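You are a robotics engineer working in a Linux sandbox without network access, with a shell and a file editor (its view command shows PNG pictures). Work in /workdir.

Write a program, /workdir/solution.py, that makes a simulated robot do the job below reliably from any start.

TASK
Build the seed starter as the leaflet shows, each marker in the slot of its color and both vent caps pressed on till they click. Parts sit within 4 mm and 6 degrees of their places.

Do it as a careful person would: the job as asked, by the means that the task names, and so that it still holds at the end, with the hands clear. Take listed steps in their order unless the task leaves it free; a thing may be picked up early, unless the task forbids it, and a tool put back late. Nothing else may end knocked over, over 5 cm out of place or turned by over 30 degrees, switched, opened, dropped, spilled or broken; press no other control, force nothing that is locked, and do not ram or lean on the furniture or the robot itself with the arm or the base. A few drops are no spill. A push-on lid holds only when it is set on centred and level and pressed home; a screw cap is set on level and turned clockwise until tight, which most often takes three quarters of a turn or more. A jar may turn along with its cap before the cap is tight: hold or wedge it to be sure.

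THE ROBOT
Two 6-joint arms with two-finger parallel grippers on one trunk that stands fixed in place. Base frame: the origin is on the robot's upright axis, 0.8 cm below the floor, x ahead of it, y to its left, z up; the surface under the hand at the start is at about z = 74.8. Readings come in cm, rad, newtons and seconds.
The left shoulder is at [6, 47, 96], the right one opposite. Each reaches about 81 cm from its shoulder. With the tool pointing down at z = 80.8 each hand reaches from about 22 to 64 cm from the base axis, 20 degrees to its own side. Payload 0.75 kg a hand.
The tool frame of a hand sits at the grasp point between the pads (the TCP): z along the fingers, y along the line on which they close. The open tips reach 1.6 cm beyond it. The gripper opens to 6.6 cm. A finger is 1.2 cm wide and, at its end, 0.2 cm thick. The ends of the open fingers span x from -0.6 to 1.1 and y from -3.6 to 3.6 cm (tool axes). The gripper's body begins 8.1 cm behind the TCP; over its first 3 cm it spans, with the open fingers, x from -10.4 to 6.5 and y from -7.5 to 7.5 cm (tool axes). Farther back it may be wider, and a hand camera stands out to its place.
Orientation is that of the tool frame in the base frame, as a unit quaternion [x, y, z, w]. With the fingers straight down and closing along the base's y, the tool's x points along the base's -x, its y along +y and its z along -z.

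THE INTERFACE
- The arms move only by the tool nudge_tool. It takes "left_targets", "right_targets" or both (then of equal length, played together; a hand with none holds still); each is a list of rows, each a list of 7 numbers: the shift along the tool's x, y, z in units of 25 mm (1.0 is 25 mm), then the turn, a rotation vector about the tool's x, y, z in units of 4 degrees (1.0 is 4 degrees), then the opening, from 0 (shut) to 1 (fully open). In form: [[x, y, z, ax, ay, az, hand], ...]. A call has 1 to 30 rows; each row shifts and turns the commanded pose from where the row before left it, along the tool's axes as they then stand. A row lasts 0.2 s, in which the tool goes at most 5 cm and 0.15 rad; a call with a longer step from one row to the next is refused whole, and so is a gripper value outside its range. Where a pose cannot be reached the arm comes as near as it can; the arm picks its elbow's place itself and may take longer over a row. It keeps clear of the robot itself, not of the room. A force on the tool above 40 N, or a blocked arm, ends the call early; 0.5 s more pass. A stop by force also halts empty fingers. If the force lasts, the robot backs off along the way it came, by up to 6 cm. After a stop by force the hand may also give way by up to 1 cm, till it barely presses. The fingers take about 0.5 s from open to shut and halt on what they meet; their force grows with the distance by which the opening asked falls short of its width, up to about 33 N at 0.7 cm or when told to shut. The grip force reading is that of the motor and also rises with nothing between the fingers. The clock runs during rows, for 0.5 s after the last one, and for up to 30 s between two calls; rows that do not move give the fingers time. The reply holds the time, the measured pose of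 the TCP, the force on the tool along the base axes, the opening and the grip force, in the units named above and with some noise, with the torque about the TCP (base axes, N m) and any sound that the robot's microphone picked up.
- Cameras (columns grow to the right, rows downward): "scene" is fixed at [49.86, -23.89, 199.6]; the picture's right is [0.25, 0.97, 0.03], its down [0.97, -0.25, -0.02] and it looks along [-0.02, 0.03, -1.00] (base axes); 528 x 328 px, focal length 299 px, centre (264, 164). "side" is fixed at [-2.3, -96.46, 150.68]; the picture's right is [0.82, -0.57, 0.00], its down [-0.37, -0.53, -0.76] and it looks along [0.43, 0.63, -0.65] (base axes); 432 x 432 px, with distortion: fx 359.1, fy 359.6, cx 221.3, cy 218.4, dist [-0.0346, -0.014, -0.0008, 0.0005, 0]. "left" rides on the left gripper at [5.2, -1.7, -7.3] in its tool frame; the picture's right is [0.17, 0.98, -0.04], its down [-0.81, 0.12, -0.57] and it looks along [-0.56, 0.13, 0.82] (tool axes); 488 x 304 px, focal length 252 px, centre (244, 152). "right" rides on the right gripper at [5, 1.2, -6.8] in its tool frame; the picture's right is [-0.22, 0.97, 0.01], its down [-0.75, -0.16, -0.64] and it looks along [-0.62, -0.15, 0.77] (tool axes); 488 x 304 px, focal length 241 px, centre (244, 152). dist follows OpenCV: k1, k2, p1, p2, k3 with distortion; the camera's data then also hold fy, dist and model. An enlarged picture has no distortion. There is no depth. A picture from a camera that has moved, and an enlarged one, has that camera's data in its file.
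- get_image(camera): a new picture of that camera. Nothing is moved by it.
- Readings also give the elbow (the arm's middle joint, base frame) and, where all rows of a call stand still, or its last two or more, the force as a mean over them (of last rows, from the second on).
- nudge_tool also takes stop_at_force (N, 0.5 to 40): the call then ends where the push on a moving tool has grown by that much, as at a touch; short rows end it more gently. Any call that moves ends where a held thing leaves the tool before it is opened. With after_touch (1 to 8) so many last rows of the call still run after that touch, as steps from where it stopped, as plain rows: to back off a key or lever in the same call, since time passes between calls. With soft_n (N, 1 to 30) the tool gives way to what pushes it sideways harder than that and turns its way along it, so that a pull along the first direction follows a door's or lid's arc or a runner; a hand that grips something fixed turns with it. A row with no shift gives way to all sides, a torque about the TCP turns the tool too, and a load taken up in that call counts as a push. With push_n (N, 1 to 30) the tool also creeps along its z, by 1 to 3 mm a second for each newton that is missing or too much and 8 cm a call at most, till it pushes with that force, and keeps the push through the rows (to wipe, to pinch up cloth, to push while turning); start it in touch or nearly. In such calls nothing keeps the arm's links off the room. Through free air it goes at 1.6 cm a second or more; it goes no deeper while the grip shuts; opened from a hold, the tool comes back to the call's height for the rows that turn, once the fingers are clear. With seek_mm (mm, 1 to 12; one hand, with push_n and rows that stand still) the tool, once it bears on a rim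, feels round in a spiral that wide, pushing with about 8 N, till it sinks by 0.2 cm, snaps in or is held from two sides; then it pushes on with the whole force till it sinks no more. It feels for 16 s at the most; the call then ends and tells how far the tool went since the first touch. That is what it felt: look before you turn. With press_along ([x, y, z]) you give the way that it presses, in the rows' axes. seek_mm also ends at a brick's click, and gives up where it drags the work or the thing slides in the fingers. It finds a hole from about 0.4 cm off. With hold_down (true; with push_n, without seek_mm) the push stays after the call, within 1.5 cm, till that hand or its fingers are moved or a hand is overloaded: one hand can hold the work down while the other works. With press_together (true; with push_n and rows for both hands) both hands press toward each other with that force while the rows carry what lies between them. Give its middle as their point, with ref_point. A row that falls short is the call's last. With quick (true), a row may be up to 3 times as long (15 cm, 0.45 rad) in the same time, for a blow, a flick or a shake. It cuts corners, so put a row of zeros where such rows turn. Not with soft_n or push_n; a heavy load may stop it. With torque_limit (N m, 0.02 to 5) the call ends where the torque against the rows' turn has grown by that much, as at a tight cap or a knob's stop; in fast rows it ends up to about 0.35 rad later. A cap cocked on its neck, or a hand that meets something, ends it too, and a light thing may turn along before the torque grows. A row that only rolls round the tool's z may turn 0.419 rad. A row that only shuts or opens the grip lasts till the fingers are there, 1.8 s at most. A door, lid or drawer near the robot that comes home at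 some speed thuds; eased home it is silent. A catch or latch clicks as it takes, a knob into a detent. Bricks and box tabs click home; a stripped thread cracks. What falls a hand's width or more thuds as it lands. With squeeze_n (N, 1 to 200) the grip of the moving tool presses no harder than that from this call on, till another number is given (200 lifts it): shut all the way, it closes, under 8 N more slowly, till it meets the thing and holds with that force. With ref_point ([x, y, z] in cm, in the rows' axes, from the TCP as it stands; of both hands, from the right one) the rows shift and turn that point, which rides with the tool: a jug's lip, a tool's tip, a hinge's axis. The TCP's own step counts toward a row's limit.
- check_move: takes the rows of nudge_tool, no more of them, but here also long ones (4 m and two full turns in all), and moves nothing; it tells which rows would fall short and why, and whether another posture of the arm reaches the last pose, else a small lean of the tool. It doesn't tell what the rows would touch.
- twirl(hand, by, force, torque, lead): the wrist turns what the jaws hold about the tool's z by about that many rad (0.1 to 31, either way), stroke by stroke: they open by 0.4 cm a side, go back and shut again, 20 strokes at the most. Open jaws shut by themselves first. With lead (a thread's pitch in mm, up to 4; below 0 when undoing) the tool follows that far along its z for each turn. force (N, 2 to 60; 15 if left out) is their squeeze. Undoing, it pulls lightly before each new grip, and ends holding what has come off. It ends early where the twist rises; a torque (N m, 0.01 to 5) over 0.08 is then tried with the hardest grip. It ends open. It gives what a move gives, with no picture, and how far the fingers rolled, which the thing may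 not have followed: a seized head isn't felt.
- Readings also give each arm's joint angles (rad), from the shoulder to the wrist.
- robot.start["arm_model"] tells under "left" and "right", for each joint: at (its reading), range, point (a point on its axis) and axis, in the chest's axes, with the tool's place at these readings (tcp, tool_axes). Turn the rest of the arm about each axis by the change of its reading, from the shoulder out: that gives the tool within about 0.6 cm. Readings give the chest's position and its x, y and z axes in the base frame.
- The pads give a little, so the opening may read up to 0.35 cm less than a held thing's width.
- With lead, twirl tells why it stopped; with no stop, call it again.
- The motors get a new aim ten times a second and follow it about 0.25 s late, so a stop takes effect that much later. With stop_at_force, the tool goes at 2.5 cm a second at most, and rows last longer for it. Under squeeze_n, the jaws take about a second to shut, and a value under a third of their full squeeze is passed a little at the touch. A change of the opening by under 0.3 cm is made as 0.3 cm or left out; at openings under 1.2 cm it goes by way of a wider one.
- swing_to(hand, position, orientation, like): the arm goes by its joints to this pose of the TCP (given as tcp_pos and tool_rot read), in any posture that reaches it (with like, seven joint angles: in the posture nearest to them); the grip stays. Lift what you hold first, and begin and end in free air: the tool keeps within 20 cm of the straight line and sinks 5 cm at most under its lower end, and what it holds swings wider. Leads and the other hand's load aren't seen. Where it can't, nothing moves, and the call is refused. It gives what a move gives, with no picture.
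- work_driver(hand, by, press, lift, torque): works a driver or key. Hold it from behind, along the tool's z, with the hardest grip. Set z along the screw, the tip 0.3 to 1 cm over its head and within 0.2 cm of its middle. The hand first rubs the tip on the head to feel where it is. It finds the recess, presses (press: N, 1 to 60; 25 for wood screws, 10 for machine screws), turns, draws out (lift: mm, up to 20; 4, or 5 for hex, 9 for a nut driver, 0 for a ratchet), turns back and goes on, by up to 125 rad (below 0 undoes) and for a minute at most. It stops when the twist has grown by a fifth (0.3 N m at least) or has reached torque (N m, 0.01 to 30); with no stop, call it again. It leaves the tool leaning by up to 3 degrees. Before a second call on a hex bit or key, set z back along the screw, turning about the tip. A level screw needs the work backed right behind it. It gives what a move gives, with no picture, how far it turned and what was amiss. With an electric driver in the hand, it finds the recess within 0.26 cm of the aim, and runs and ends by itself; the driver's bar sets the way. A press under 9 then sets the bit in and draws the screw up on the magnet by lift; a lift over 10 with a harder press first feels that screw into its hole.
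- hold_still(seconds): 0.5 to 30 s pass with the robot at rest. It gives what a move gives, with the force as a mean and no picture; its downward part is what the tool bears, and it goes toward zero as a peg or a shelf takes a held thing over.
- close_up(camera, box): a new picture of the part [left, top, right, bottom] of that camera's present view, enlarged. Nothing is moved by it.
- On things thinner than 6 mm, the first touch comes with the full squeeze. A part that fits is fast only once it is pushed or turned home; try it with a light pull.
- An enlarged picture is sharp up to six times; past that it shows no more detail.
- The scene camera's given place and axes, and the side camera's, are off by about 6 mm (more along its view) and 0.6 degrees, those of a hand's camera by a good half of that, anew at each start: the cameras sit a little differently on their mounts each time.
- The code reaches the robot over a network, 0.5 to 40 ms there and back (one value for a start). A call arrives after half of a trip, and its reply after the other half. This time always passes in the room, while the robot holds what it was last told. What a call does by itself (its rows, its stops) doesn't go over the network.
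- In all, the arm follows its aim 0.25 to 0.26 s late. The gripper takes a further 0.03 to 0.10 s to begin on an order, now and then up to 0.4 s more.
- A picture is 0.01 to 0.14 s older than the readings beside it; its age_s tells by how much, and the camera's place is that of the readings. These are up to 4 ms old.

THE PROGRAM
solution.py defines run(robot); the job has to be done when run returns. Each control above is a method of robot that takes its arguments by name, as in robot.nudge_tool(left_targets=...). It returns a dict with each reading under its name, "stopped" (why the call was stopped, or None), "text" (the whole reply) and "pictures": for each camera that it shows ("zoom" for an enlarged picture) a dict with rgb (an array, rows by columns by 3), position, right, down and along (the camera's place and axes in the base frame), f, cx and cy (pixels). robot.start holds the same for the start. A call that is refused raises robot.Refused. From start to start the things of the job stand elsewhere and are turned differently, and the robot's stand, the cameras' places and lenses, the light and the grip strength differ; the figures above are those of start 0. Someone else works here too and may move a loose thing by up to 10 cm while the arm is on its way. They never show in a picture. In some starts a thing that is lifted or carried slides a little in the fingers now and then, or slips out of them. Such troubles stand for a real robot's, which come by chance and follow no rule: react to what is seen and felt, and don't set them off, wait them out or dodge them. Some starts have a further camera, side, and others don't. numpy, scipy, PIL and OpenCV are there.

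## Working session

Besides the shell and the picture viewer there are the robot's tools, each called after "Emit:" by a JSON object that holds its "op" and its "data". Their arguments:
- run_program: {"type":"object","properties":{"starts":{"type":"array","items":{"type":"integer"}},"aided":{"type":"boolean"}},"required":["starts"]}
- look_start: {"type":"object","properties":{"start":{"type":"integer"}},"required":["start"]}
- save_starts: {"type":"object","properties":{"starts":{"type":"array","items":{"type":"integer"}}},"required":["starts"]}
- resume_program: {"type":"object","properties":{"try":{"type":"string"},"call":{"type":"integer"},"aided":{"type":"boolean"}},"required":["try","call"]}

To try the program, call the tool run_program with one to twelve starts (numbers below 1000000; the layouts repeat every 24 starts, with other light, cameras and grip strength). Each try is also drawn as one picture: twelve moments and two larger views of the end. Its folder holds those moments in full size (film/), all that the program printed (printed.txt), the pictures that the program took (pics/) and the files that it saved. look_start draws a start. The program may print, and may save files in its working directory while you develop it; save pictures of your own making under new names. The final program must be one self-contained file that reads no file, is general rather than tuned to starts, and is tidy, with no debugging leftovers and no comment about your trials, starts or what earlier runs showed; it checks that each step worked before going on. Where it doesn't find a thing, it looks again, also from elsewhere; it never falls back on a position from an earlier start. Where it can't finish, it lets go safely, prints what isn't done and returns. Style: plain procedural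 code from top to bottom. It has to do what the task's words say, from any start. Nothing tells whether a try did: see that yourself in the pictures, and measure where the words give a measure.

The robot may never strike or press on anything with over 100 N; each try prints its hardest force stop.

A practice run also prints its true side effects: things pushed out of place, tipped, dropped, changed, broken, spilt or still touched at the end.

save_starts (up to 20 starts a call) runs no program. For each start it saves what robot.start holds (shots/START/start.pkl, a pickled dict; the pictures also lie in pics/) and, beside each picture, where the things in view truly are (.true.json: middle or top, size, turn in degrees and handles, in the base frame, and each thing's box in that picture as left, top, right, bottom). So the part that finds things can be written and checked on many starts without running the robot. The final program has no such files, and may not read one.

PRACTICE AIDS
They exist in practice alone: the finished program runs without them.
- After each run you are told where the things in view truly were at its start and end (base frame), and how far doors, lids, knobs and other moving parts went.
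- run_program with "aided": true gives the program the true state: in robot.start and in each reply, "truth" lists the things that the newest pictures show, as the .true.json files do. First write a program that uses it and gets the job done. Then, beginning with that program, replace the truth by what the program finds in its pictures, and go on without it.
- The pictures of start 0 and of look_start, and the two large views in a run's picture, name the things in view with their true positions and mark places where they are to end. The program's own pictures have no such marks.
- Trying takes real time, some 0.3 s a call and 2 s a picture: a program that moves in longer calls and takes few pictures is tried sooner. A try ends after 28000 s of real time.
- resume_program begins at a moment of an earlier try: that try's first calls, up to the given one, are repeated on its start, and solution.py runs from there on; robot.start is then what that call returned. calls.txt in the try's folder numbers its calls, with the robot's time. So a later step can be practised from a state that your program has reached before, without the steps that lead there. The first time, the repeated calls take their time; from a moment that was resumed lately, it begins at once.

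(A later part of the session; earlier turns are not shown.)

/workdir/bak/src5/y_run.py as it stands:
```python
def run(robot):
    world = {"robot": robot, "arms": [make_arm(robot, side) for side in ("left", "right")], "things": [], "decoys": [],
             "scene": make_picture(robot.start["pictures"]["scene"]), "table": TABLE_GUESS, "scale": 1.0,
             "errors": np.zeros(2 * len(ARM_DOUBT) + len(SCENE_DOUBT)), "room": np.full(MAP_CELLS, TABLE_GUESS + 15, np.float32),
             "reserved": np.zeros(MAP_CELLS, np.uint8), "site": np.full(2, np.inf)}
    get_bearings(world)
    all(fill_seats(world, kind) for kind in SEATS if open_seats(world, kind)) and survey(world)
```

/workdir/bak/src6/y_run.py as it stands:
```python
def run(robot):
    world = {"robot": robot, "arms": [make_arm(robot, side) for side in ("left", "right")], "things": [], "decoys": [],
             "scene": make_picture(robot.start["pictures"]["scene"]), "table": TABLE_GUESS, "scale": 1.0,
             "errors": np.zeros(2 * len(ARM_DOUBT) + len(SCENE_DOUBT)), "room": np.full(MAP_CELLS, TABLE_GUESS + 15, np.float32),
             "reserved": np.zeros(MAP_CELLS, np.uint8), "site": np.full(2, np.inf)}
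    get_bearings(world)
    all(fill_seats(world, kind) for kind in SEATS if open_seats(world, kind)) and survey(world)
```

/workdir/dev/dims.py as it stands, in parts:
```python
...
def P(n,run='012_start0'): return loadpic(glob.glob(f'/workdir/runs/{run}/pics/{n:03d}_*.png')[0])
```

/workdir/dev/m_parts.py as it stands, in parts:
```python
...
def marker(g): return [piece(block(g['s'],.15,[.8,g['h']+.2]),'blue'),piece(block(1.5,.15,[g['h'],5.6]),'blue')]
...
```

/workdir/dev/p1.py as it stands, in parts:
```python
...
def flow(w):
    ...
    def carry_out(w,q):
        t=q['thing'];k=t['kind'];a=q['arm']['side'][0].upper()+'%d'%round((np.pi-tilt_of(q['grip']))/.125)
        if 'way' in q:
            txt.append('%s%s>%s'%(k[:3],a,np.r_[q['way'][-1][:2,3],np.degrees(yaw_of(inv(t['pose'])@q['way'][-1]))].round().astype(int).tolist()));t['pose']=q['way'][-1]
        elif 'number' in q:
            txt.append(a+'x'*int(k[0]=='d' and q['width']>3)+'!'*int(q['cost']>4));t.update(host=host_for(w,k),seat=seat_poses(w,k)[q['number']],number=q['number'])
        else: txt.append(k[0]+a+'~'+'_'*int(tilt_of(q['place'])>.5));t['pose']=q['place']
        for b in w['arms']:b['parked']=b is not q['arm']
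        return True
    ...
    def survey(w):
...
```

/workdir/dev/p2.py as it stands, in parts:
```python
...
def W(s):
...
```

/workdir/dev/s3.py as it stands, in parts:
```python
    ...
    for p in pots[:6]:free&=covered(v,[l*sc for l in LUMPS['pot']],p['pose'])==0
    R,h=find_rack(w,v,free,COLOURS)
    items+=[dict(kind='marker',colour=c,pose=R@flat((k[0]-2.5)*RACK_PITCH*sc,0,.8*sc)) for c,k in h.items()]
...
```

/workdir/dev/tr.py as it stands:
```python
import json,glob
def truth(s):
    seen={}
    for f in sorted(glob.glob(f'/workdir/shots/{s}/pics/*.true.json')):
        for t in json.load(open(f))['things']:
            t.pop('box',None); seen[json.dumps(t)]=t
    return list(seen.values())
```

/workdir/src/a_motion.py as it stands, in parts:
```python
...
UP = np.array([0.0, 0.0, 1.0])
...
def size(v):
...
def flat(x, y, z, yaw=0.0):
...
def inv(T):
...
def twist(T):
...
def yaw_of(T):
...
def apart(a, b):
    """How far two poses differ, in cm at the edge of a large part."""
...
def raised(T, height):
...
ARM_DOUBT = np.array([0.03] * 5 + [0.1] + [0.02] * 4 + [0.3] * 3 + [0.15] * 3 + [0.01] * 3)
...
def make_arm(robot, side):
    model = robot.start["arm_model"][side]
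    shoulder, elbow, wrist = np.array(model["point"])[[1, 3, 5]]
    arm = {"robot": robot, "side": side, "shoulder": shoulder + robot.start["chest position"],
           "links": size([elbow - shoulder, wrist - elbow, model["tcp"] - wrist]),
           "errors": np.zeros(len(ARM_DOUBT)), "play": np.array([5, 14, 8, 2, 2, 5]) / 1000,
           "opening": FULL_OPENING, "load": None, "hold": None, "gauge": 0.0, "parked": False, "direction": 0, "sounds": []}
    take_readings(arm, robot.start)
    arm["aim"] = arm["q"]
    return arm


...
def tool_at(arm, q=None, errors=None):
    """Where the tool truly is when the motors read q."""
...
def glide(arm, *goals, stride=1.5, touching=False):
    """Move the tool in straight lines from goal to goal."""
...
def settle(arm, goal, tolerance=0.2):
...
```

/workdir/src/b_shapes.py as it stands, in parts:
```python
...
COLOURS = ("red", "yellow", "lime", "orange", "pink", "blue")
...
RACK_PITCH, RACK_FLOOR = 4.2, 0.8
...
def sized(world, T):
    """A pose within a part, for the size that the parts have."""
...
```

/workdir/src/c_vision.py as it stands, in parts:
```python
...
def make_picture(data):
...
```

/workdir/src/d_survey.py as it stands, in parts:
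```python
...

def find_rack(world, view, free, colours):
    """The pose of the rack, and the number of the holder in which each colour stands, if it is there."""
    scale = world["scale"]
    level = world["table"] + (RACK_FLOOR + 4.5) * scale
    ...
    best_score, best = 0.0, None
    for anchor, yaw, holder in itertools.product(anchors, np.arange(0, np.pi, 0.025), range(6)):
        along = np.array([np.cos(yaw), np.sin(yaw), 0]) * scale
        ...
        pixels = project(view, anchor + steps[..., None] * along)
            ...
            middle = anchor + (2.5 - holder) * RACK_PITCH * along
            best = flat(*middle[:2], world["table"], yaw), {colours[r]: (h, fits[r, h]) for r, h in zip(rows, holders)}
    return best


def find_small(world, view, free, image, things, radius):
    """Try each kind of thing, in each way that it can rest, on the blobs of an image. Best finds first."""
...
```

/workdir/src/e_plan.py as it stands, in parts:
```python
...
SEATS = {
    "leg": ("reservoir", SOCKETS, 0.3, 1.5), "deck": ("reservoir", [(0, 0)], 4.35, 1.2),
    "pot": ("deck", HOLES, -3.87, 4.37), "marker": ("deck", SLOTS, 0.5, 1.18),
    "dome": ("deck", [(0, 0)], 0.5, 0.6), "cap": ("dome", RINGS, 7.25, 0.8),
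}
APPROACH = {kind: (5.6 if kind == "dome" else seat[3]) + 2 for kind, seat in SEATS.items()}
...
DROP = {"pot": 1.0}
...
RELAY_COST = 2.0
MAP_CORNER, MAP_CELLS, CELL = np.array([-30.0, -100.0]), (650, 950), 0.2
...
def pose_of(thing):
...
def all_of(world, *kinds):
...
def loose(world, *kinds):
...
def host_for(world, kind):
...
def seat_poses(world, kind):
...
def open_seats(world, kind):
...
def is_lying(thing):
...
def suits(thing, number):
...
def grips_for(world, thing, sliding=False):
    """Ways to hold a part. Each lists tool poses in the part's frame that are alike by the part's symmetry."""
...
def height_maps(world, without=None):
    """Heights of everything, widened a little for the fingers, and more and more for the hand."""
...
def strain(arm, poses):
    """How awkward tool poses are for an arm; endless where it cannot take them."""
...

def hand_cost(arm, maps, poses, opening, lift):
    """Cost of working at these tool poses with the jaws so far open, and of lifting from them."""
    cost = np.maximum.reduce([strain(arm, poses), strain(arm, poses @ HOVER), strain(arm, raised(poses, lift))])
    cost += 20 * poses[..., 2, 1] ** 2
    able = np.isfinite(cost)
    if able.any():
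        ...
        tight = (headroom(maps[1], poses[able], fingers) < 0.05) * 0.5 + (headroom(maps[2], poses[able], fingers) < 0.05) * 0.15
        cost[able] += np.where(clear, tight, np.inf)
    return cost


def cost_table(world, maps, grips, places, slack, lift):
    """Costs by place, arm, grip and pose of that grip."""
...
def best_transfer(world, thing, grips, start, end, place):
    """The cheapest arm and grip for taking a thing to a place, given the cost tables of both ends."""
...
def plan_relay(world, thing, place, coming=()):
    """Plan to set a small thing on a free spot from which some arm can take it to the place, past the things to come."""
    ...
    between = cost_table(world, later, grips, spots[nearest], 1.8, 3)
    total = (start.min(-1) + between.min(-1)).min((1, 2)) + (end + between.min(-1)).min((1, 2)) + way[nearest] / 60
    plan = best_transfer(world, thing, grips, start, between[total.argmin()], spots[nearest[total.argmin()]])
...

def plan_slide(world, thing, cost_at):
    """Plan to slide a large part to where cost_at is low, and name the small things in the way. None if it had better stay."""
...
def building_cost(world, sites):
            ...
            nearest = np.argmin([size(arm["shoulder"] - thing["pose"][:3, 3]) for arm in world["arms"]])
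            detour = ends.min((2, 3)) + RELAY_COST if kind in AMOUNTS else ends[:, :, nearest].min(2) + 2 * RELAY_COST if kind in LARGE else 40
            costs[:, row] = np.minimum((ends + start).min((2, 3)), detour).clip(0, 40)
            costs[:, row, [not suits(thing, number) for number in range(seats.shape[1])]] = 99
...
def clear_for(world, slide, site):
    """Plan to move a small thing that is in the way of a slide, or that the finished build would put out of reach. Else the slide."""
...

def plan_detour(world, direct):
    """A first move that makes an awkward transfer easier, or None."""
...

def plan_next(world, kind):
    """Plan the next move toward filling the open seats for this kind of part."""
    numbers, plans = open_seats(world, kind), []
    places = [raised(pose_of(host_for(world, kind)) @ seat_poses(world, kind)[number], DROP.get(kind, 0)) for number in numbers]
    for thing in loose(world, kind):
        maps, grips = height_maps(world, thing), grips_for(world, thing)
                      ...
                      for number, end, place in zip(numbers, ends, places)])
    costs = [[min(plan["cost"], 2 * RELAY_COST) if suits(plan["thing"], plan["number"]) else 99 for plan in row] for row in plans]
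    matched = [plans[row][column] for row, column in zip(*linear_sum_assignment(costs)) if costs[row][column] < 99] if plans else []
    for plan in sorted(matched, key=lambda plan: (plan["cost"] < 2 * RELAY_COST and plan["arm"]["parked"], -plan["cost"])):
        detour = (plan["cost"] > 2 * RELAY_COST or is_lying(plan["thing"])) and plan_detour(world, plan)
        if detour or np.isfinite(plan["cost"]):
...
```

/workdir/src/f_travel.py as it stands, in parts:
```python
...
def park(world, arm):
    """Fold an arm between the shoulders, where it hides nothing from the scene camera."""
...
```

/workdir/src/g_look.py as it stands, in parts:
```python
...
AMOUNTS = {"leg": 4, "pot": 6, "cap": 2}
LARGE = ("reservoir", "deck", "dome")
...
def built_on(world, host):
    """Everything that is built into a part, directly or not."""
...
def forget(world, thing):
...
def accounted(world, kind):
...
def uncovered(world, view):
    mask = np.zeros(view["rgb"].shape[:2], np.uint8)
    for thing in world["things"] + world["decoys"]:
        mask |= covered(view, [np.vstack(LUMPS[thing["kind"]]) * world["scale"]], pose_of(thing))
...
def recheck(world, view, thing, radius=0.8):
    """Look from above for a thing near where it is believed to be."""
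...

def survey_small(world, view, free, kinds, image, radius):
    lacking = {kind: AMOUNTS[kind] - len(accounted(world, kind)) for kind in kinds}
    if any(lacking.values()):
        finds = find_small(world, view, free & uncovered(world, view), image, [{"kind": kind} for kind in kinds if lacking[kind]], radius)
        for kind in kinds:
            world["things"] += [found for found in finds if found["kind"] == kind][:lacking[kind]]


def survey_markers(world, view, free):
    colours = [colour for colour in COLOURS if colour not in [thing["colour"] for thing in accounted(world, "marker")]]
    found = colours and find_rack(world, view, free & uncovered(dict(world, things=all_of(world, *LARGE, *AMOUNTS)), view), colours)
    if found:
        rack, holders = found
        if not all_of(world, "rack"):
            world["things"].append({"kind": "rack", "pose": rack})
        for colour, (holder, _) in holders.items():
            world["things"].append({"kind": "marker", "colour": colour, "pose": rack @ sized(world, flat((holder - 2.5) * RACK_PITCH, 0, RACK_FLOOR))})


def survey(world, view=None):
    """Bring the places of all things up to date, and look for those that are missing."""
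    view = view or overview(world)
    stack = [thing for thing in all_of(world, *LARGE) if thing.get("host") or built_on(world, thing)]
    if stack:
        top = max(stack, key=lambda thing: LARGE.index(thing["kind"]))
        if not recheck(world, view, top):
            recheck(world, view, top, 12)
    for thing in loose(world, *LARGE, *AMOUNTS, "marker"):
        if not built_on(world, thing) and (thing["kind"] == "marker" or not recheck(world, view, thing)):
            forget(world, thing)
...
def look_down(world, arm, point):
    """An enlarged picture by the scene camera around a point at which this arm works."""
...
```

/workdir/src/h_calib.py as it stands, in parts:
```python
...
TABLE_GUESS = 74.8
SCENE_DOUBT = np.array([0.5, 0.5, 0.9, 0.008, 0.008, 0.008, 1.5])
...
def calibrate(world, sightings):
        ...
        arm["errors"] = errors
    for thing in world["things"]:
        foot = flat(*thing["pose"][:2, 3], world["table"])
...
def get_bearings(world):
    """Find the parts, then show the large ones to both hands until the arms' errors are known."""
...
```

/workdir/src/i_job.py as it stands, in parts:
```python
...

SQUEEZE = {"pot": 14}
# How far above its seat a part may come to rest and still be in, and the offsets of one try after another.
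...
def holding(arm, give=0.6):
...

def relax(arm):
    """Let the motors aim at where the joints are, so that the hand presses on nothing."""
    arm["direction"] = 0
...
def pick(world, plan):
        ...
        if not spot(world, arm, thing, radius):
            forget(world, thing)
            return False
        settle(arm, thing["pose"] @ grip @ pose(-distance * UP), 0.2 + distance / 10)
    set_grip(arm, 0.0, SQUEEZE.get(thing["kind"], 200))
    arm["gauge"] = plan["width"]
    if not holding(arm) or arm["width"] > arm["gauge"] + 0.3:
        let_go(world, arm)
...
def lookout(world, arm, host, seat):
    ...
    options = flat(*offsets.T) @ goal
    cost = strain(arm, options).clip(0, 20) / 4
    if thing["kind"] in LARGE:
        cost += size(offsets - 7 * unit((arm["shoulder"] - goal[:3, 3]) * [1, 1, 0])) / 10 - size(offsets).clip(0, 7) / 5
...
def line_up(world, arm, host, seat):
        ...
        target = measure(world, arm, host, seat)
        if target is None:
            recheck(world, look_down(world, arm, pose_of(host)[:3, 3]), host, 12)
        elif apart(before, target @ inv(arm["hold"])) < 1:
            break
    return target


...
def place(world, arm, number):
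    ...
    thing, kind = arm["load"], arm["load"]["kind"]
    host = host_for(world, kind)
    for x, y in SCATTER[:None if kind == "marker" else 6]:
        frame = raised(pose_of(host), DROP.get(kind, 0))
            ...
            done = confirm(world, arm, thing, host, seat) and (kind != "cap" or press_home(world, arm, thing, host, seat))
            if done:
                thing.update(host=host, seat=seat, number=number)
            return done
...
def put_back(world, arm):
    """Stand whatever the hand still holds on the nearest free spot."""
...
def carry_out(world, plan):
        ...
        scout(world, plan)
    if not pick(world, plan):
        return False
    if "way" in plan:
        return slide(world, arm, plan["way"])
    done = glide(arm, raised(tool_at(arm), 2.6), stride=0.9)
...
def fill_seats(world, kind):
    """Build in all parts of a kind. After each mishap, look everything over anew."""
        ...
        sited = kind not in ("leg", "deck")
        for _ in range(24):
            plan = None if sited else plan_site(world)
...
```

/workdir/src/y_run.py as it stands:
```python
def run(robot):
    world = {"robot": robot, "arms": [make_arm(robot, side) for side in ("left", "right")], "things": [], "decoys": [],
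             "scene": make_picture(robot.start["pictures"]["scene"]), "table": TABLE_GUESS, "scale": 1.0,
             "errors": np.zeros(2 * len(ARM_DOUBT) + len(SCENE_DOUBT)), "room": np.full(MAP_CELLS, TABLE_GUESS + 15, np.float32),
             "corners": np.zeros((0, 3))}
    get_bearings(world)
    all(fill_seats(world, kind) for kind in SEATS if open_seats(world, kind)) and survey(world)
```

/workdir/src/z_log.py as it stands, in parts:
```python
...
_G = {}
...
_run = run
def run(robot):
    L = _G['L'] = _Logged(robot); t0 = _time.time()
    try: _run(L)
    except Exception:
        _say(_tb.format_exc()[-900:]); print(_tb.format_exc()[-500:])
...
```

```bash
cd /workdir && ./ed <<'E'
ed('a','"direction": 0, "sounds": []}','"direction": 0,\n           "sounds": [], "failures": []}')
ed('d','def find_rack(world, view, free, colours):','def find_rack(world, view, free, colours, yaws):',
'"""The pose of the rack, and the number of the holder in which each colour stands, if it is there."""','"""The pose of the rack, and the number of the holder in which each colour stands."""',
'anchors, np.arange(0, np.pi, 0.025), range(6)','anchors, yaws, range(6)',
'{colours[r]: (h, fits[r, h]) for r, h in zip(rows, holders)}','dict(zip(colours, holders))')
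ed('e',
'''def hand_cost(''','''def failed_near(arm, poses, radius):
    """Whether something went wrong before at about these tool poses."""
    return np.any([apart(T, poses) < radius for T in arm["failures"][-6:]], axis=0)


def hand_cost(''',
'    cost += 20 * poses[..., 2, 1] ** 2\n','    cost += 20 * poses[..., 2, 1] ** 2\n',
'        cost[able] += np.where(clear, tight, np.inf)','        cost[able] += np.where(clear, tight, np.inf) + 0.6 * failed_near(arm, poses[able], 4)',
('            detour = ends.min','            costs[:, row] ='),'''            detour = 2 * (ends[:, :, nearest].min(2) if kind in LARGE else ends.min((2, 3))) + RELAY_COST * (1 if kind in AMOUNTS else 2)
''',
('def plan_detour','def plan_next'),'''def plan_transfers(world, thing):
    """The best plan for taking a thing straight to each of the open seats of its kind."""
    kind, maps, grips = thing["kind"], height_maps(world, thing), grips_for(world, thing)
    numbers = open_seats(world, kind)
    places = [raised(pose_of(host_for(world, kind)) @ seat_poses(world, kind)[number], DROP.get(kind, 0)) for number in numbers]
    start = cost_table(world, maps, grips, [thing["pose"]], 1.8, 3)[0]
    ends = cost_table(world, maps, grips, places, 0.8, APPROACH[kind])
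    return [dict(best_transfer(world, thing, grips, start, end, place), number=number) for number, end, place in zip(numbers, ends, places)]


def plan_handover(world, marker):
    """Plan to stand a marker in another colour's slot, from which some arm can take it to its own."""
    others, plans = [thing for thing in world["things"] if thing is not marker], []
    for plan in plan_transfers(world, marker):
        onward = plan_transfers(dict(world, things=others), dict(marker, pose=plan["place"]))
        plans += [dict(plan, cost=plan["cost"] + step["cost"]) for step in onward if suits(marker, step["number"])]
    return min(plans, key=lambda plan: plan["cost"])


def plan_detour(world, direct):
    """A first move that makes an awkward transfer easier, or None."""
    thing, place = direct["thing"], direct["place"]
    if thing["kind"] in LARGE:
        maps, grips = height_maps(world, thing), grips_for(world, thing)
        end = cost_table(world, maps, grips, [place], 0.8, APPROACH[thing["kind"]])[0].min(-1)
        slide = plan_slide(world, thing, lambda poses: (cost_table(world, maps, grips, poses, 1.8, 3).min(-1) + end).min((1, 2)).clip(0, 40))
        return slide and clear_for(world, slide, all_of(world, "reservoir")[0]["pose"])
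    relay = plan_relay(world, thing, place) if thing["kind"] in AMOUNTS else plan_handover(world, thing)
    return relay if relay and relay["cost"] + RELAY_COST < direct["cost"] else None


''',
('def plan_next','    costs = [[min'),'''def plan_next(world, kind):
    """Plan the next move toward filling the open seats for this kind of part. What is left on the build comes first."""
    things = loose(world, kind)
    plans = [plan_transfers(world, thing) for thing in [thing for thing in things if thing["pose"][2, 3] > world["table"] + 3.5] or things]
''',
'(plan["cost"] < 2 * RELAY_COST and plan["arm"]["parked"]','(plan["cost"] < 1.5 * RELAY_COST and plan["arm"]["parked"]',
'(plan["cost"] > 2 * RELAY_COST or is_lying(plan["thing"])) and','plan["cost"] > 1.5 * RELAY_COST and',
'''    total = (start.min(-1) + between.min(-1)).min((1, 2)) +''','''    total = 0.6 * (start.min(-1) + between.min(-1)).min((1, 2)) +''')
ed('g',
'''    for thing in world["things"] + world["decoys"]:''','''    for thing in world["things"]:''',
('def survey_small','def survey(world'),'''def survey_small(world, view, free, kinds, image, radius):
    """Look for missing things of these kinds. A place where a hand has looked in vain counts for less."""
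    lacking = {kind: AMOUNTS[kind] - len(accounted(world, kind)) for kind in kinds}
    if any(lacking.values()):
        finds = find_small(world, view, free & uncovered(world, view), image, [{"kind": kind} for kind in kinds if lacking[kind]], radius)
        finds.sort(key=lambda found: -found["score"] * 0.6 ** sum(size((found["pose"] - T)[:3, 3]) < 1 for T in world["vacant"]))
        for kind in kinds:
            world["things"] += [found for found in finds if found["kind"] == kind][:lacking[kind]]


def survey_markers(world, view, free):
    """If one of the markers that should still be in the rack is missing, find the rack anew."""
    colours, racks = world["racked"], all_of(world, "rack")
    known = [marker for marker in all_of(world, "marker") if marker["colour"] in colours]
    if len(known) < len(colours):
        others = [thing for thing in world["things"] if thing["kind"] != "rack" and thing.get("colour") not in colours]
        yaws = [yaw_of(racks[0]["pose"])] if racks and len(colours) < 3 else np.arange(0, np.pi, 0.025)
        found = find_rack(world, view, free & uncovered(dict(world, things=others), view), colours, yaws)
        if found:
            world["things"] = others + [{"kind": "rack", "pose": found[0]}] + [
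                {"kind": "marker", "colour": colour, "pose": found[0] @ sized(world, flat((holder - 2.5) * RACK_PITCH, 0, RACK_FLOOR))}
                for colour, holder in found[1].items()]


''',
'''    for thing in loose(world, *LARGE, *AMOUNTS, "marker"):
        if not built_on(world, thing) and (thing["kind"] == "marker" or not recheck(world, view, thing)):''',
'''    for thing in loose(world, *LARGE, *AMOUNTS):
        if not built_on(world, thing) and not recheck(world, view, thing):''')
ed('i',
'''            forget(world, thing)
            return False
        settle(''','''            world["vacant"].append(thing["pose"])
            if not built_on(world, thing):
                forget(world, thing)
            return False
        settle(''',
'''    forget(world, thing)
    return True


def best_turn''','''    forget(world, thing)
    world["racked"] = [colour for colour in world["racked"] if colour != thing.get("colour")]
    return True


def best_turn''',
'    cost = strain(arm, options).clip(0, 20) / 4\n','    cost = strain(arm, options).clip(0, 20) / 4 + 0.5 * failed_near(arm, options, 1.5)\n',
'''        if target is None:
            recheck(''','''        if target is None:
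            arm["failures"].append(tool_at(arm))
            recheck(''',
'''        if target is None:
            return False
        if (lower''','''        if target is None:
            misses += 1
            if misses > 2 or not holding(arm):
                return False
            continue
        if (lower''',
'''    host = host_for(world, kind)
    for x, y in''','''    host, misses = host_for(world, kind), 0
    for x, y in''',
'''            if done:
                thing.update(''','''            if done and suits(thing, number):
                thing.update(''',
'''        relax(arm)
        glide(arm, raised(tool_at(arm), max(0, APPROACH''','''        arm["failures"].append(target @ inv(arm["hold"]))
        relax(arm)
        glide(arm, raised(tool_at(arm), max(0, APPROACH''',
'''    if not pick(world, plan):
        return False
    if "way"''','''    if not pick(world, plan):
        arm["failures"].append(plan["thing"]["pose"] @ plan["grip"])
        return False
    if "way"''',
'''        for _ in range(24):''','''        for _ in range(24 if all_of(world, SEATS[kind][0]) else 0):''',
'SQUEEZE = {"pot": 14}','SQUEEZE = {"pot": 20}')
open('src/y_run.py','w').write('''def run(robot):
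    world = {"robot": robot, "arms": [make_arm(robot, side) for side in ("left", "right")],
             "scene": make_picture(robot.start["pictures"]["scene"]), "errors": np.zeros(2 * len(ARM_DOUBT) + len(SCENE_DOUBT)),
             "table": TABLE_GUESS, "room": np.full(MAP_CELLS, TABLE_GUESS + 15, np.float32), "corners": np.zeros((0, 3)),
             "scale": 1.0, "things": [], "racked": list(COLOURS), "vacant": []}
    try:
        if get_bearings(world):
            for kind in SEATS:
                if open_seats(world, kind) and not fill_seats(world, kind):
                    break
    except robot.Refused as refusal:
        print("A call was refused:", refusal)
    for arm in world["arms"]:
        put_back(world, arm)
        park(world, arm)
    missing = [f"{len(open_seats(world, kind))} x {kind}" for kind in SEATS if open_seats(world, kind)]
    print("Not built in: " + ", ".join(missing) if missing else "The seed starter is built.")
''')
ed('z','''    try: _run(L)
''','''    try:
        _run(L)
        w = _G['world']; look_down(w, w['arms'][0], pose_of(all_of(w, 'reservoir')[0])[:3, 3] + 8 * UP)
''')
E
sed -i 's/find_rack(w,v,free,COLOURS)/find_rack(w,v,free,COLOURS,np.arange(0,np.pi,.025));h={c:(k,0) for c,k in h.items()}/' dev/s3.py; ./mk; dev/pp | grep -E "FAIL|!|Error|^(4|5|7|19|14|18) "
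```

```text
4  le:pL1~pL1~lL2~cL1~resL1>[44,6,-69]L2R4R4R2 de:L1 po:L3L3L0L0L1L1 ma:R1R2R3FAIL 76s
5  le:pL2~lR2~cL1~resL1>[43,4,23]L4R5R2R1 de:L1 po:L3L1L0L0L1L1 ma:R1R4R3R2R6FAIL 43s
7  le:pL1~lR2~cR1~cL1~resL0>[43,4,0]L4R5R3R1 de:L1 po:L6L1L2L0L1L1 ma:R1R5R3R3R1FAIL 46s
14  le:lR1~cR1~resR1>[40,-10,11]R0R1R2R2 de:pL6~decL0>[57,17,23]L4 po:L5L3L3L1R4R4 ma:R2R1R1R1R1R1 do:R1 ca:R4R2 32s
18  le:pR1~lR7~resR1>[44,-6,-34]R4R2R2R3 de:decL4>[68,26,-11]L4x po:L4L3L1R5R1R1 ma:R3R2R1R1R1R1 do:R1 ca:L5L3 52s
19  le:cR1~cR2~resR1>[42,-14,-23]R2R1R2R2 de:decL2>[67,18,-11]L6x! po:L4L4R4R4R3R1 ma:R1R1R1R1R1R1 do:R1 ca:R1R2 51s
```

```bash
cd /workdir/dev; sed -i "s/elif 'number' in q:/elif 'number' in q and suits(t,q['number']):/" p1.py; python3 p1.py 28 29 31 & python3 - <<'E'
from p1 import *
import dims
w=W(43);ps=dims.plan_slide
def f(world,t,c):
    def g(P):
        r=c(P);print(t['kind'],twist(t['pose'])[[0,1,5]],len(P),[(twist(P[i])[[0,1,5]].round(1).tolist(),round(r[i],1).item()) for i in np.argsort(r)[:2]]);return r
    p=ps(world,t,g);print('  ',p and (twist(p['way'][-1])[[0,1,5]],len(p['blocking']),c(p['way'][-1:])));return p
dims.plan_slide=f;print(flow(w))
E
wait
```

```text
reservoir [ 52.857 -21.799   1.311] 2061 [([42.4, -3.8, 1.3], 11.6), ([42.4, -5.3, 1.3], 12.2)]
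   (array([ 42.357, -14.299,   0.911]), 2, array([16.478]))
reservoir [ 52.857 -21.799   1.311] 2061 [([42.4, -3.8, 1.3], 11.6), ([42.4, -5.3, 1.3], 12.2)]
   (array([ 42.357, -14.299,   0.911]), 1, array([16.502]))
reservoir [ 52.857 -21.799   1.311] 2061 [([42.4, -3.8, 1.3], 11.5), ([42.4, -5.3, 1.3], 12.1)]
   (array([ 42.357, -14.299,   0.911]), 0, array([16.496]))
reservoir [ 42.357 -14.299   0.911] 637 [([42.4, -3.8, 1.3], 11.5), ([42.4, -5.3, 1.3], 12.1)]
   None
reservoir [ 42.357 -14.299   0.911] 637 [([42.4, -3.8, 1.3], 8.8), ([43.9, -3.8, 1.1], 9.1)]
   None
deck [68.97  14.872 -1.318] 1429 [([64.5, 17.9, -2.5], 4.1), ([64.5, 16.4, -2.5], 4.1)]
   (array([67.47 , 17.872, -1.518]), 0, array([4.333]))
deck [67.47  17.872 -1.518] 1414 [([64.5, 17.9, -2.5], 4.1), ([64.5, 16.4, -2.5], 4.1)]
   None
 le:cR1~cR2~resR1>[42,-14,-23]R2R1R2R2 de:decL2>[67,18,-11]L6x! po:L4L4R4R4R3R1 ma:R1R1R1R1R1R1 do:R1 ca:R1R2
4  le:pL1~pL1~lL2~cL1~resL1>[44,6,-69]L2R4R4R2 de:L1 po:L3L3L0L0L1L1 ma:mR1~L2mR1~L3L4R3R2R1 do:domR6>[69,-27,0]R4x ca:R3L2 77s
5  le:pL2~lR2~cL1~resL1>[43,4,23]L4R5R2R1 de:L1 po:L3L1L0L0L1L1 ma:mR1~L3L5R4R3R2R1 do:R5x ca:R1L2 40s
7  le:pL1~lR2~cR1~cL1~resL0>[43,4,0]L4R5R3R1 de:L1 po:L6L1L2L0L1L1 ma:mR1~L1R5R3R3R1R1 do:R5x ca:R2L1 43s
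```

Emit:
{"op": "run_program", "data": {"starts": [2,3,4,5,6,7,9,11,14,16,18,19]}}

```text
start 2: the simulator could not run this start; take another

start 3: the program ran to its end; ended at 1455 s after 852 calls; force stops 1, the hardest at 59 N; side effects: none; picture: runs/031_start3/film.png
truly, at the start (base frame, cm): water reservoir middle [44.9, -0.2, 75.5], turned -88.0 degrees; deck leg middle [64.9, 1.1, 76.6], turned 59.0 degrees; deck leg middle [36.6, -28.3, 76.6], turned -8.0 degrees; deck leg middle [38.9, -18.1, 76.6], turned 126.0 degrees; deck leg middle [56.4, -34.0, 76.6], turned -105.0 degrees; pot deck middle [47.8, 32.6, 75.3], turned -84.0 degrees; sown pot middle [29.7, 5.2, 77.1], turned 78.0 degrees; tomato marker middle [49.2, -33.6, 77.6], turned -99.0 degrees; sown pot middle [32.7, 19.1, 77.1], turned -87.0 degrees; squash marker middle [51.1, -21.0, 77.6], turned -99.0 degrees; sown pot middle [25.8, 38.6, 77.1], turned 17.0 degrees; basil marker middle [47.6, -41.9, 77.6], turned -99.0 degrees; sown pot middle [60.2, 15.5, 77.1], turned 73.0 degrees; carrot marker middle [50.4, -25.2, 77.6], turned -99.0 degrees; sown pot middle [26.5, 27.7, 77.1], turned -105.0 degrees; radish marker middle [48.2, -37.7, 77.6], turned -99.0 degrees
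truly, at the end (base frame, cm): water reservoir middle [42.3, -1.1, 75.5], turned -120.0 degrees; deck leg middle [50.9, 6.4, 77.0], turned 33.0 degrees; deck leg middle [44.7, 10.1, 77.0], turned 67.0 degrees; deck leg middle [33.7, -8.7, 77.0], turned 123.0 degrees; deck leg middle [39.9, -12.4, 77.0], turned -75.0 degrees; pot deck middle [42.3, -1.1, 79.7], turned -120.0 degrees; sown pot middle [42.1, -8.7, 77.5], turned 86.0 degrees; tomato marker middle [45.2, 1.9, 79.1], turned -144.0 degrees; sown pot middle [48.9, 3.2, 77.5], turned -57.0 degrees; squash marker middle [47.2, -3.3, 80.8], turned -125.0 degrees; sown pot middle [35.6, -5.1, 77.5], turned -112.0 degrees; basil marker middle [46.3, -8.5, 79.9], turned 148.0 degrees; sown pot middle [45.3, -2.9, 77.5], turned 50.0 degrees; carrot marker middle [39.7, 8.4, 81.7], turned -121.0 degrees; sown pot middle [42.6, 6.8, 77.5], turned -158.0 degrees; radish marker middle [36.3, 2.5, 81.7], turned -120.0 degrees
Not built in: 2 x cap

start 4: the simulator could not run this start; take another

start 5: the simulator could not run this start; take another

start 6: the program ran to its end; ended at 1298 s after 725 calls; force stops 0; side effects: none; picture: runs/031_start6/film.png
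truly, at the start (base frame, cm): water reservoir middle [47.6, 4.3, 75.7], turned -110.0 degrees; deck leg middle [38.1, -28.8, 76.8], turned -152.0 degrees; deck leg middle [59.9, -4.2, 76.8], turned 46.0 degrees; deck leg middle [26.1, -26.5, 76.8], turned 68.0 degrees; deck leg middle [25.2, -17.4, 76.8], turned 34.0 degrees; pot deck middle [71.3, 37.4, 75.5], turned 178.0 degrees; sown pot middle [37.4, 20.5, 77.3], turned 75.0 degrees; tomato marker middle [31.0, -28.6, 77.9], turned -108.0 degrees; sown pot middle [54.2, 24.6, 77.3], turned -5.0 degrees; squash marker middle [35.0, -16.1, 77.9], turned -108.0 degrees; sown pot middle [47.1, 36.3, 77.3], turned -115.0 degrees; basil marker middle [28.0, -36.8, 77.9], turned -108.0 degrees; sown pot middle [46.1, 26.4, 77.3], turned -90.0 degrees; carrot marker middle [33.6, -20.3, 77.9], turned -108.0 degrees; sown pot middle [49.8, 51.5, 77.3], turned 66.0 degrees; radish marker middle [29.3, -32.7, 77.9], turned -108.0 degrees
truly, at the end (base frame, cm): water reservoir middle [38.3, 1.5, 75.7], turned -102.0 degrees; deck leg middle [39.7, -10.3, 77.2], turned -89.0 degrees; deck leg middle [36.9, 13.3, 77.2], turned 66.0 degrees; deck leg middle [32.3, -8.8, 77.2], turned 71.0 degrees; deck leg middle [44.3, 11.7, 77.2], turned 32.0 degrees; pot deck middle [38.4, 1.5, 80.0], turned 78.0 degrees; sown pot middle [42.0, 0.7, 77.8], turned 88.0 degrees; tomato marker middle [29.4, -3.8, 82.1], turned -102.0 degrees; sown pot middle [33.4, -4.6, 77.8], turned -21.0 degrees; squash marker middle [30.8, 3.2, 82.1], turned -102.0 degrees; sown pot middle [36.2, 9.3, 77.8], turned -141.0 degrees; basil marker middle [32.7, 9.9, 82.1], turned -102.0 degrees; sown pot middle [43.5, 7.8, 77.8], turned -111.0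 degrees; carrot marker middle [44.1, -6.9, 82.1], turned -102.0 degrees; sown pot middle [34.7, 2.4, 77.8], turned 54.0 degrees; radish marker middle [46.0, 0.0, 82.1], turned -102.0 degrees
The seed starter is built.

start 7: the simulator could not run this start; take another

start 9: the program did not end by itself; ended at 18 s after 17 calls; force stops 0; side effects: none; picture: runs/031_start9/film.png
truly, at the start (base frame, cm): water reservoir middle [47.6, 3.0, 76.3], turned -86.0 degrees; deck leg middle [56.2, -13.7, 77.4], turned 132.0 degrees; deck leg middle [37.0, -15.0, 77.4], turned 42.0 degrees; deck leg middle [35.8, -41.0, 77.4], turned -75.0 degrees; deck leg middle [65.5, -13.5, 77.4], turned -98.0 degrees; pot deck middle [50.6, 46.3, 76.1], turned 88.0 degrees; sown pot middle [29.9, 34.6, 77.9], turned -52.0 degrees; tomato marker middle [43.7, -32.3, 78.4], turned -89.0 degrees; sown pot middle [64.4, 23.1, 77.9], turned 136.0 degrees; squash marker middle [43.6, -19.5, 78.4], turned -89.0 degrees; sown pot middle [31.8, 18.8, 77.9], turned 7.0 degrees; basil marker middle [43.5, -40.8, 78.4], turned -89.0 degrees; sown pot middle [43.8, 24.6, 77.9], turned 79.0 degrees; carrot marker middle [43.6, -23.7, 78.4], turned -89.0 degrees; sown pot middle [66.1, 2.4, 77.9], turned 167.0 degrees; radish marker middle [43.5, -36.6, 78.4], turned -89.0 degrees
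truly, at the end (base frame, cm): water reservoir middle [47.6, 3.0, 76.3], turned -86.0 degrees; deck leg middle [56.2, -13.7, 77.4], turned 132.0 degrees; deck leg middle [37.0, -15.0, 77.4], turned 42.0 degrees; deck leg middle [35.8, -41.0, 77.4], turned -75.0 degrees; deck leg middle [65.5, -13.5, 77.4], turned -98.0 degrees; pot deck middle [50.6, 46.3, 76.1], turned 88.0 degrees; sown pot middle [29.9, 34.6, 77.9], turned -52.0 degrees; tomato marker middle [43.7, -32.3, 78.4], turned -89.0 degrees; sown pot middle [64.4, 23.1, 77.9], turned 136.0 degrees; squash marker middle [43.6, -19.5, 78.4], turned -89.0 degrees; sown pot middle [31.8, 18.8, 77.9], turned 7.0 degrees; basil marker middle [43.5, -40.8, 78.4], turned -89.0 degrees; sown pot middle [43.8, 24.6, 77.9], turned 79.0 degrees; carrot marker middle [43.6, -23.7, 78.4], turned -89.0 degrees; sown pot middle [66.1, 2.4, 77.9], turned 167.0 degrees; radish marker middle [43.5, -36.6, 78.4], turned -89.0 degrees

start 11: the program ran to its end; ended at 1456 s after 857 calls; force stops 4, the hardest at 43 N; side effects: none; picture: runs/031_start11/film.png
truly, at the start (base frame, cm): water reservoir middle [44.3, -4.0, 75.5], turned 3.0 degrees; deck leg middle [48.6, -23.9, 76.5], turned 99.0 degrees; deck leg middle [64.3, 2.9, 76.5], turned 52.0 degrees; deck leg middle [46.3, -30.0, 76.5], turned 64.0 degrees; deck leg middle [46.8, -37.6, 76.5], turned -124.0 degrees; pot deck middle [53.4, 34.9, 75.3], turned 112.0 degrees; sown pot middle [29.5, 16.4, 77.0], turned -175.0 degrees; tomato marker middle [37.9, -23.7, 77.5], turned -82.0 degrees; sown pot middle [39.0, 17.5, 77.0], turned -45.0 degrees; squash marker middle [37.3, -19.7, 77.5], turned -82.0 degrees; sown pot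 middle [39.4, 35.5, 77.0], turned 154.0 degrees; basil marker middle [39.9, -39.5, 77.5], turned -82.0 degrees; sown pot middle [28.9, 29.9, 77.0], turned 49.0 degrees; carrot marker middle [39.3, -35.5, 77.5], turned 98.0 degrees; sown pot middle [41.2, 29.2, 77.0], turned -70.0 degrees; radish marker middle [39.1, -31.5, 77.5], turned 98.0 degrees
truly, at the end (base frame, cm): water reservoir middle [41.4, 0.8, 75.5], turned 49.0 degrees; deck leg middle [37.3, -9.2, 76.9], turned 94.0 degrees; deck leg middle [45.6, 10.8, 76.9], turned 113.0 degrees; deck leg middle [32.2, -4.8, 76.9], turned 112.0 degrees; deck leg middle [50.7, 6.3, 76.9], turned -140.0 degrees; pot deck middle [41.4, 0.8, 79.5], turned 50.0 degrees; sown pot middle [43.0, 8.0, 77.4], turned 166.0 degrees; tomato marker middle [33.6, 2.1, 79.3], turned 100.0 degrees; sown pot middle [48.4, 3.5, 77.4], turned -34.0 degrees; squash marker middle [37.2, 5.7, 81.7], turned -128.0 degrees; sown pot middle [34.8, -1.8, 77.4], turned 131.0 degrees; basil marker middle [42.9, 9.0, 80.5], turned -137.0 degrees; sown pot middle [38.9, 3.1, 77.4], turned 59.0 degrees; carrot marker middle [43.6, -7.2, 79.7], turned -40.0 degrees; sown pot middle [44.2, -1.5, 77.4], turned -50.0 degrees; radish marker middle [45.1, -1.0, 80.5], turned 45.0 degrees
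Not built in: 2 x cap

start 14: the simulator could not run this start; take another

start 16: the program ran to its end; ended at 1515 s after 787 calls; force stops 0; side effects: none; picture: runs/031_start16/film.png
truly, at the start (base frame, cm): water reservoir middle [48.6, -4.9, 75.2], turned -85.0 degrees; deck leg middle [63.6, 0.6, 76.3], turned 168.0 degrees; deck leg middle [37.2, -53.7, 76.3], turned -131.0 degrees; deck leg middle [31.8, -17.8, 76.3], turned 145.0 degrees; deck leg middle [41.0, -55.6, 76.3], turned 141.0 degrees; pot deck middle [57.0, 24.2, 75.0], turned -88.0 degrees; sown pot middle [33.0, 3.2, 76.8], turned 5.0 degrees; tomato marker middle [36.1, -41.0, 77.2], turned -86.0 degrees; sown pot middle [32.2, -4.4, 76.8], turned 46.0 degrees; squash marker middle [35.3, -28.9, 77.2], turned -86.0 degrees; sown pot middle [40.7, 35.9, 76.8], turned 20.0 degrees; basil marker middle [36.4, -49.2, 77.2], turned -86.0 degrees; sown pot middle [39.9, 11.7, 76.8], turned -60.0 degrees; carrot marker middle [35.6, -32.9, 77.2], turned -86.0 degrees; sown pot middle [38.5, 22.6, 76.8], turned 162.0 degrees; radish marker middle [36.1, -45.1, 77.2], turned -86.0 degrees
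truly, at the end (base frame, cm): water reservoir middle [46.3, -6.1, 75.2], turned -96.0 degrees; deck leg middle [50.9, 3.9, 76.7], turned 93.0 degrees; deck leg middle [41.7, -16.1, 76.7], turned -68.0 degrees; deck leg middle [43.9, 4.6, 76.7], turned 94.0 degrees; deck leg middle [48.6, -16.9, 76.7], turned 165.0 degrees; pot deck middle [46.4, -6.1, 79.3], turned -96.0 degrees; sown pot middle [49.1, -13.0, 77.1], turned 3.0 degrees; tomato marker middle [53.8, -0.2, 81.2], turned 84.0 degrees; sown pot middle [42.3, -12.1, 77.1], turned 21.0 degrees; squash marker middle [53.1, -6.8, 81.2], turned -96.0 degrees; sown pot middle [50.7, 0.0, 77.1], turned 39.0 degrees; basil marker middle [52.8, -13.3, 81.2], turned 84.0 degrees; sown pot middle [49.9, -6.5, 77.1], turned -105.0 degrees; carrot marker middle [40.4, 1.1, 81.2], turned -96.0 degrees; sown pot middle [42.8, -5.7, 77.1], turned -141.0 degrees; radish marker middle [39.7, -5.3, 81.2], turned 84.0 degrees
The seed starter is built.

start 18: the program ran to its end; ended at 655 s after 345 calls; force stops 0; side effects: none; picture: runs/031_start18/film.png
truly, at the start (base frame, cm): water reservoir middle [47.9, -7.4, 75.0], turned -84.0 degrees; deck leg middle [62.9, -2.4, 76.0], turned 129.0 degrees; deck leg middle [32.8, -52.9, 76.0], turned -161.0 degrees; deck leg middle [31.2, -33.4, 76.0], turned -142.0 degrees; pot deck middle [73.9, 24.5, 74.8], turned 83.0 degrees; sown pot middle [34.0, -15.8, 76.5], turned -3.0 degrees; tomato marker middle [39.1, -39.3, 77.0], turned -106.0 degrees; sown pot middle [59.6, 4.6, 76.5], turned -117.0 degrees; squash marker middle [42.3, -28.1, 77.0], turned -106.0 degrees; sown pot middle [32.9, -0.3, 76.5], turned -15.0 degrees; basil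 marker middle [36.6, -46.7, 77.0], turned -106.0 degrees; sown pot middle [64.1, -12.5, 76.5], turned -135.0 degrees; carrot marker middle [41.2, -31.8, 77.0], turned -106.0 degrees; sown pot middle [34.5, 18.5, 76.5], turned -63.0 degrees; radish marker middle [37.7, -43.0, 77.0], turned -106.0 degrees; sown pot middle [53.9, 10.3, 76.5], turned -84.0 degrees
truly, at the end (base frame, cm): water reservoir middle [43.6, -6.4, 75.0], turned -117.0 degrees; deck leg middle [45.1, 4.1, 76.4], turned 177.0 degrees; deck leg middle [36.2, -14.0, 76.4], turned 163.0 degrees; deck leg middle [51.1, 1.0, 76.4], turned 7.0 degrees; deck leg middle [42.2, -16.9, 76.4], turned -153.0 degrees; pot deck middle [59.4, 15.9, 78.4], turned 70.0 degrees; sown pot middle [33.5, -24.5, 76.5], turned -2.0 degrees; tomato marker middle [39.1, -39.3, 77.0], turned -106.0 degrees; sown pot middle [59.7, 4.6, 76.5], turned -116.0 degrees; squash marker middle [42.3, -28.1, 77.0], turned -106.0 degrees; sown pot middle [32.9, -0.3, 76.5], turned -15.0 degrees; basil marker middle [36.6, -46.7, 77.0], turned -106.0 degrees; sown pot middle [64.1, -12.5, 76.5], turned -135.0 degrees; carrot marker middle [41.2, -31.8, 77.0], turned -106.0 degrees; sown pot middle [34.5, 18.5, 76.5], turned -63.0 degrees; radish marker middle [37.7, -43.0, 77.0], turned -106.0 degrees
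Not built in: 1 x deck, 6 x pot, 6 x marker, 1 x dome, 2 x cap

start 19: the program ran to its end; ended at 1488 s after 878 calls; force stops 0; side effects: none; picture: runs/031_start19/film.png
truly, at the start (base frame, cm): water reservoir middle [55.8, -21.8, 75.6], turned 75.0 degrees; deck leg middle [43.7, -36.0, 76.7], turned 59.0 degrees; deck leg middle [28.3, -38.5, 76.7], turned -168.0 degrees; deck leg middle [31.1, -66.4, 76.7], turned -159.0 degrees; deck leg middle [22.8, -52.4, 76.7], turned -123.0 degrees; pot deck middle [72.0, 15.2, 75.4], turned -75.0 degrees; sown pot middle [41.1, 2.3, 77.2], turned 87.0 degrees; tomato marker middle [36.1, -46.3, 77.7], turned -90.0 degrees; sown pot middle [44.1, 11.5, 77.2], turned -44.0 degrees; squash marker middle [36.0, -33.7, 77.7], turned -90.0 degrees; sown pot middle [57.7, -0.6, 77.2], turned -57.0 degrees; basil marker middle [35.9, -54.7, 77.7], turned -90.0 degrees; sown pot middle [49.6, 4.5, 77.2], turned 66.0 degrees; carrot marker middle [36.0, -37.9, 77.7], turned -90.0 degrees; sown pot middle [50.8, 30.4, 77.2], turned 55.0 degrees; radish marker middle [35.8, -50.5, 77.7], turned -90.0 degrees
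truly, at the end (base frame, cm): water reservoir middle [40.4, -10.2, 75.6], turned 62.0 degrees; deck leg middle [38.5, -21.4, 77.1], turned 73.0 degrees; deck leg middle [42.4, 1.0, 77.1], turned -56.0 degrees; deck leg middle [32.1, -18.0, 77.1], turned -56.0 degrees; deck leg middle [48.7, -2.4, 77.1], turned 71.0 degrees; pot deck middle [40.5, -10.2, 79.8], turned -118.0 degrees; sown pot middle [43.7, -12.0, 77.6], turned 31.0 degrees; tomato marker middle [50.3, -7.7, 81.8], turned 62.0 degrees; sown pot middle [37.3, -8.5, 77.6], turned -89.0 degrees; squash marker middle [47.1, -13.7, 81.8], turned -118.0 degrees; sown pot middle [40.4, -18.0, 77.6], turned 48.0 degrees; basil marker middle [43.9, -19.7, 81.8], turned 62.0 degrees; sown pot middle [46.9, -6.0, 77.6], turned 37.0 degrees; carrot marker middle [37.2, -0.7, 81.8], turned -118.0 degrees; sown pot middle [40.5, -2.5, 77.6], turned 11.0 degrees; radish marker middle [34.4, -6.9, 81.8], turned 62.0 degrees
Not built in: 1 x marker, 1 x dome, 2 x cap
```

```bash
cd /workdir; ls runs/031_start9; cat runs/031_start9/printed.txt | tail -3; tail -2 runs/031_start9/calls.txt | cut -c1-150; sed -i "s/    o=\[d.split/    if not __import__('os').path.exists(d+'\/trace.txt'):continue\n    o=[d.split/" s; ./s 031
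```

```text
calls.txt
film
film.png
pics
printed.txt
solution.py
16 18.3 s close_up
17 18.3 s close_up
3: | | | legL> capL> capR> resR> | legR. legR. legR. legL.ff | decL. | potL. potL. potL.f.f. potL. potL. potR. | redR. oraRss. yelRs. limR. pinRs.[unseated@592]s.s. bluRs. | domR.fs.f |21 capR.(snap)f[place!@768][59N@769][set_down!@769][stop 1 (right hand): the force on the tool changed@770] |20 |20 |20 |20 |20 |20 |20 2650s Not built in: 2 x cap
6: | | | potL> resR> | legL.f legR.f.f legR.f legR. | decL[SLIP@243][place!@243] | decL. | potL. potL. potL. potL. potL. potL. | bluR. limR. pinR. oraRs. redR. yelRs. | domR.f | capL..p(snap)p capL..pp(snap)p 2190s The seed starter is built.
11: | | | resL> | legL.f.f.f.f legR.f legR.f legR.f | decL. | potL. potL. potL. potL. potL. potL. | limR. bluR. yelR. pinR. oraR. redR. | domR.f | capR.(snap)f[place!@707][reach@710][reach@712](pop)[40N@713] |21 capR.(snap)ff[place!@790][43N@791][set_down!@791][stop 1 (right hand): the force on the tool changed@792] |20 |20 |20 |20 |20 |20 2721s Not built in: 2 x cap
16: | | | legL> capR> resR> | legL. legR.ff legR.f legR.ff | decL.f | potR. potR. potR. potL. potL.f. potL. | redRs[nohome@450][nohome@460][nohome@470][nohome@480][nohome@490]. yelRs. limR. pinR. bluR. oraRs.s. | domR.f | capL.f.p(snap)p capR..p(snap)p 2516s The seed starter is built.
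18: | | | potR> resR> | legR. legR.ff legR. legL[PICK!@185] | legR.f | decL> | decL[SLIP@266][place!@266] |19 |19 |19 |19 |19 |19 |19 1324s Not built in: 1 x deck, 6 x pot, 6 x marker, 1 x dome, 2 x cap
19: | | | | potR> capR> capR> resR> | resR> | legR.ff legR.f legR. legR.f | resR> | resR> | resR> | decL> | decL.fs | potR[SLIP@448][place!@448] | potR> potR. potR. potR. potLs. potL. potL. | redR. bluR. limRs. yelRs. pinRs.[place!@766] | pinR[PICK!@780] |21 oraRs. |21 |21 |21 |21 |21 2310s Not built in: 1 x marker, 1 x dome, 2 x cap
```

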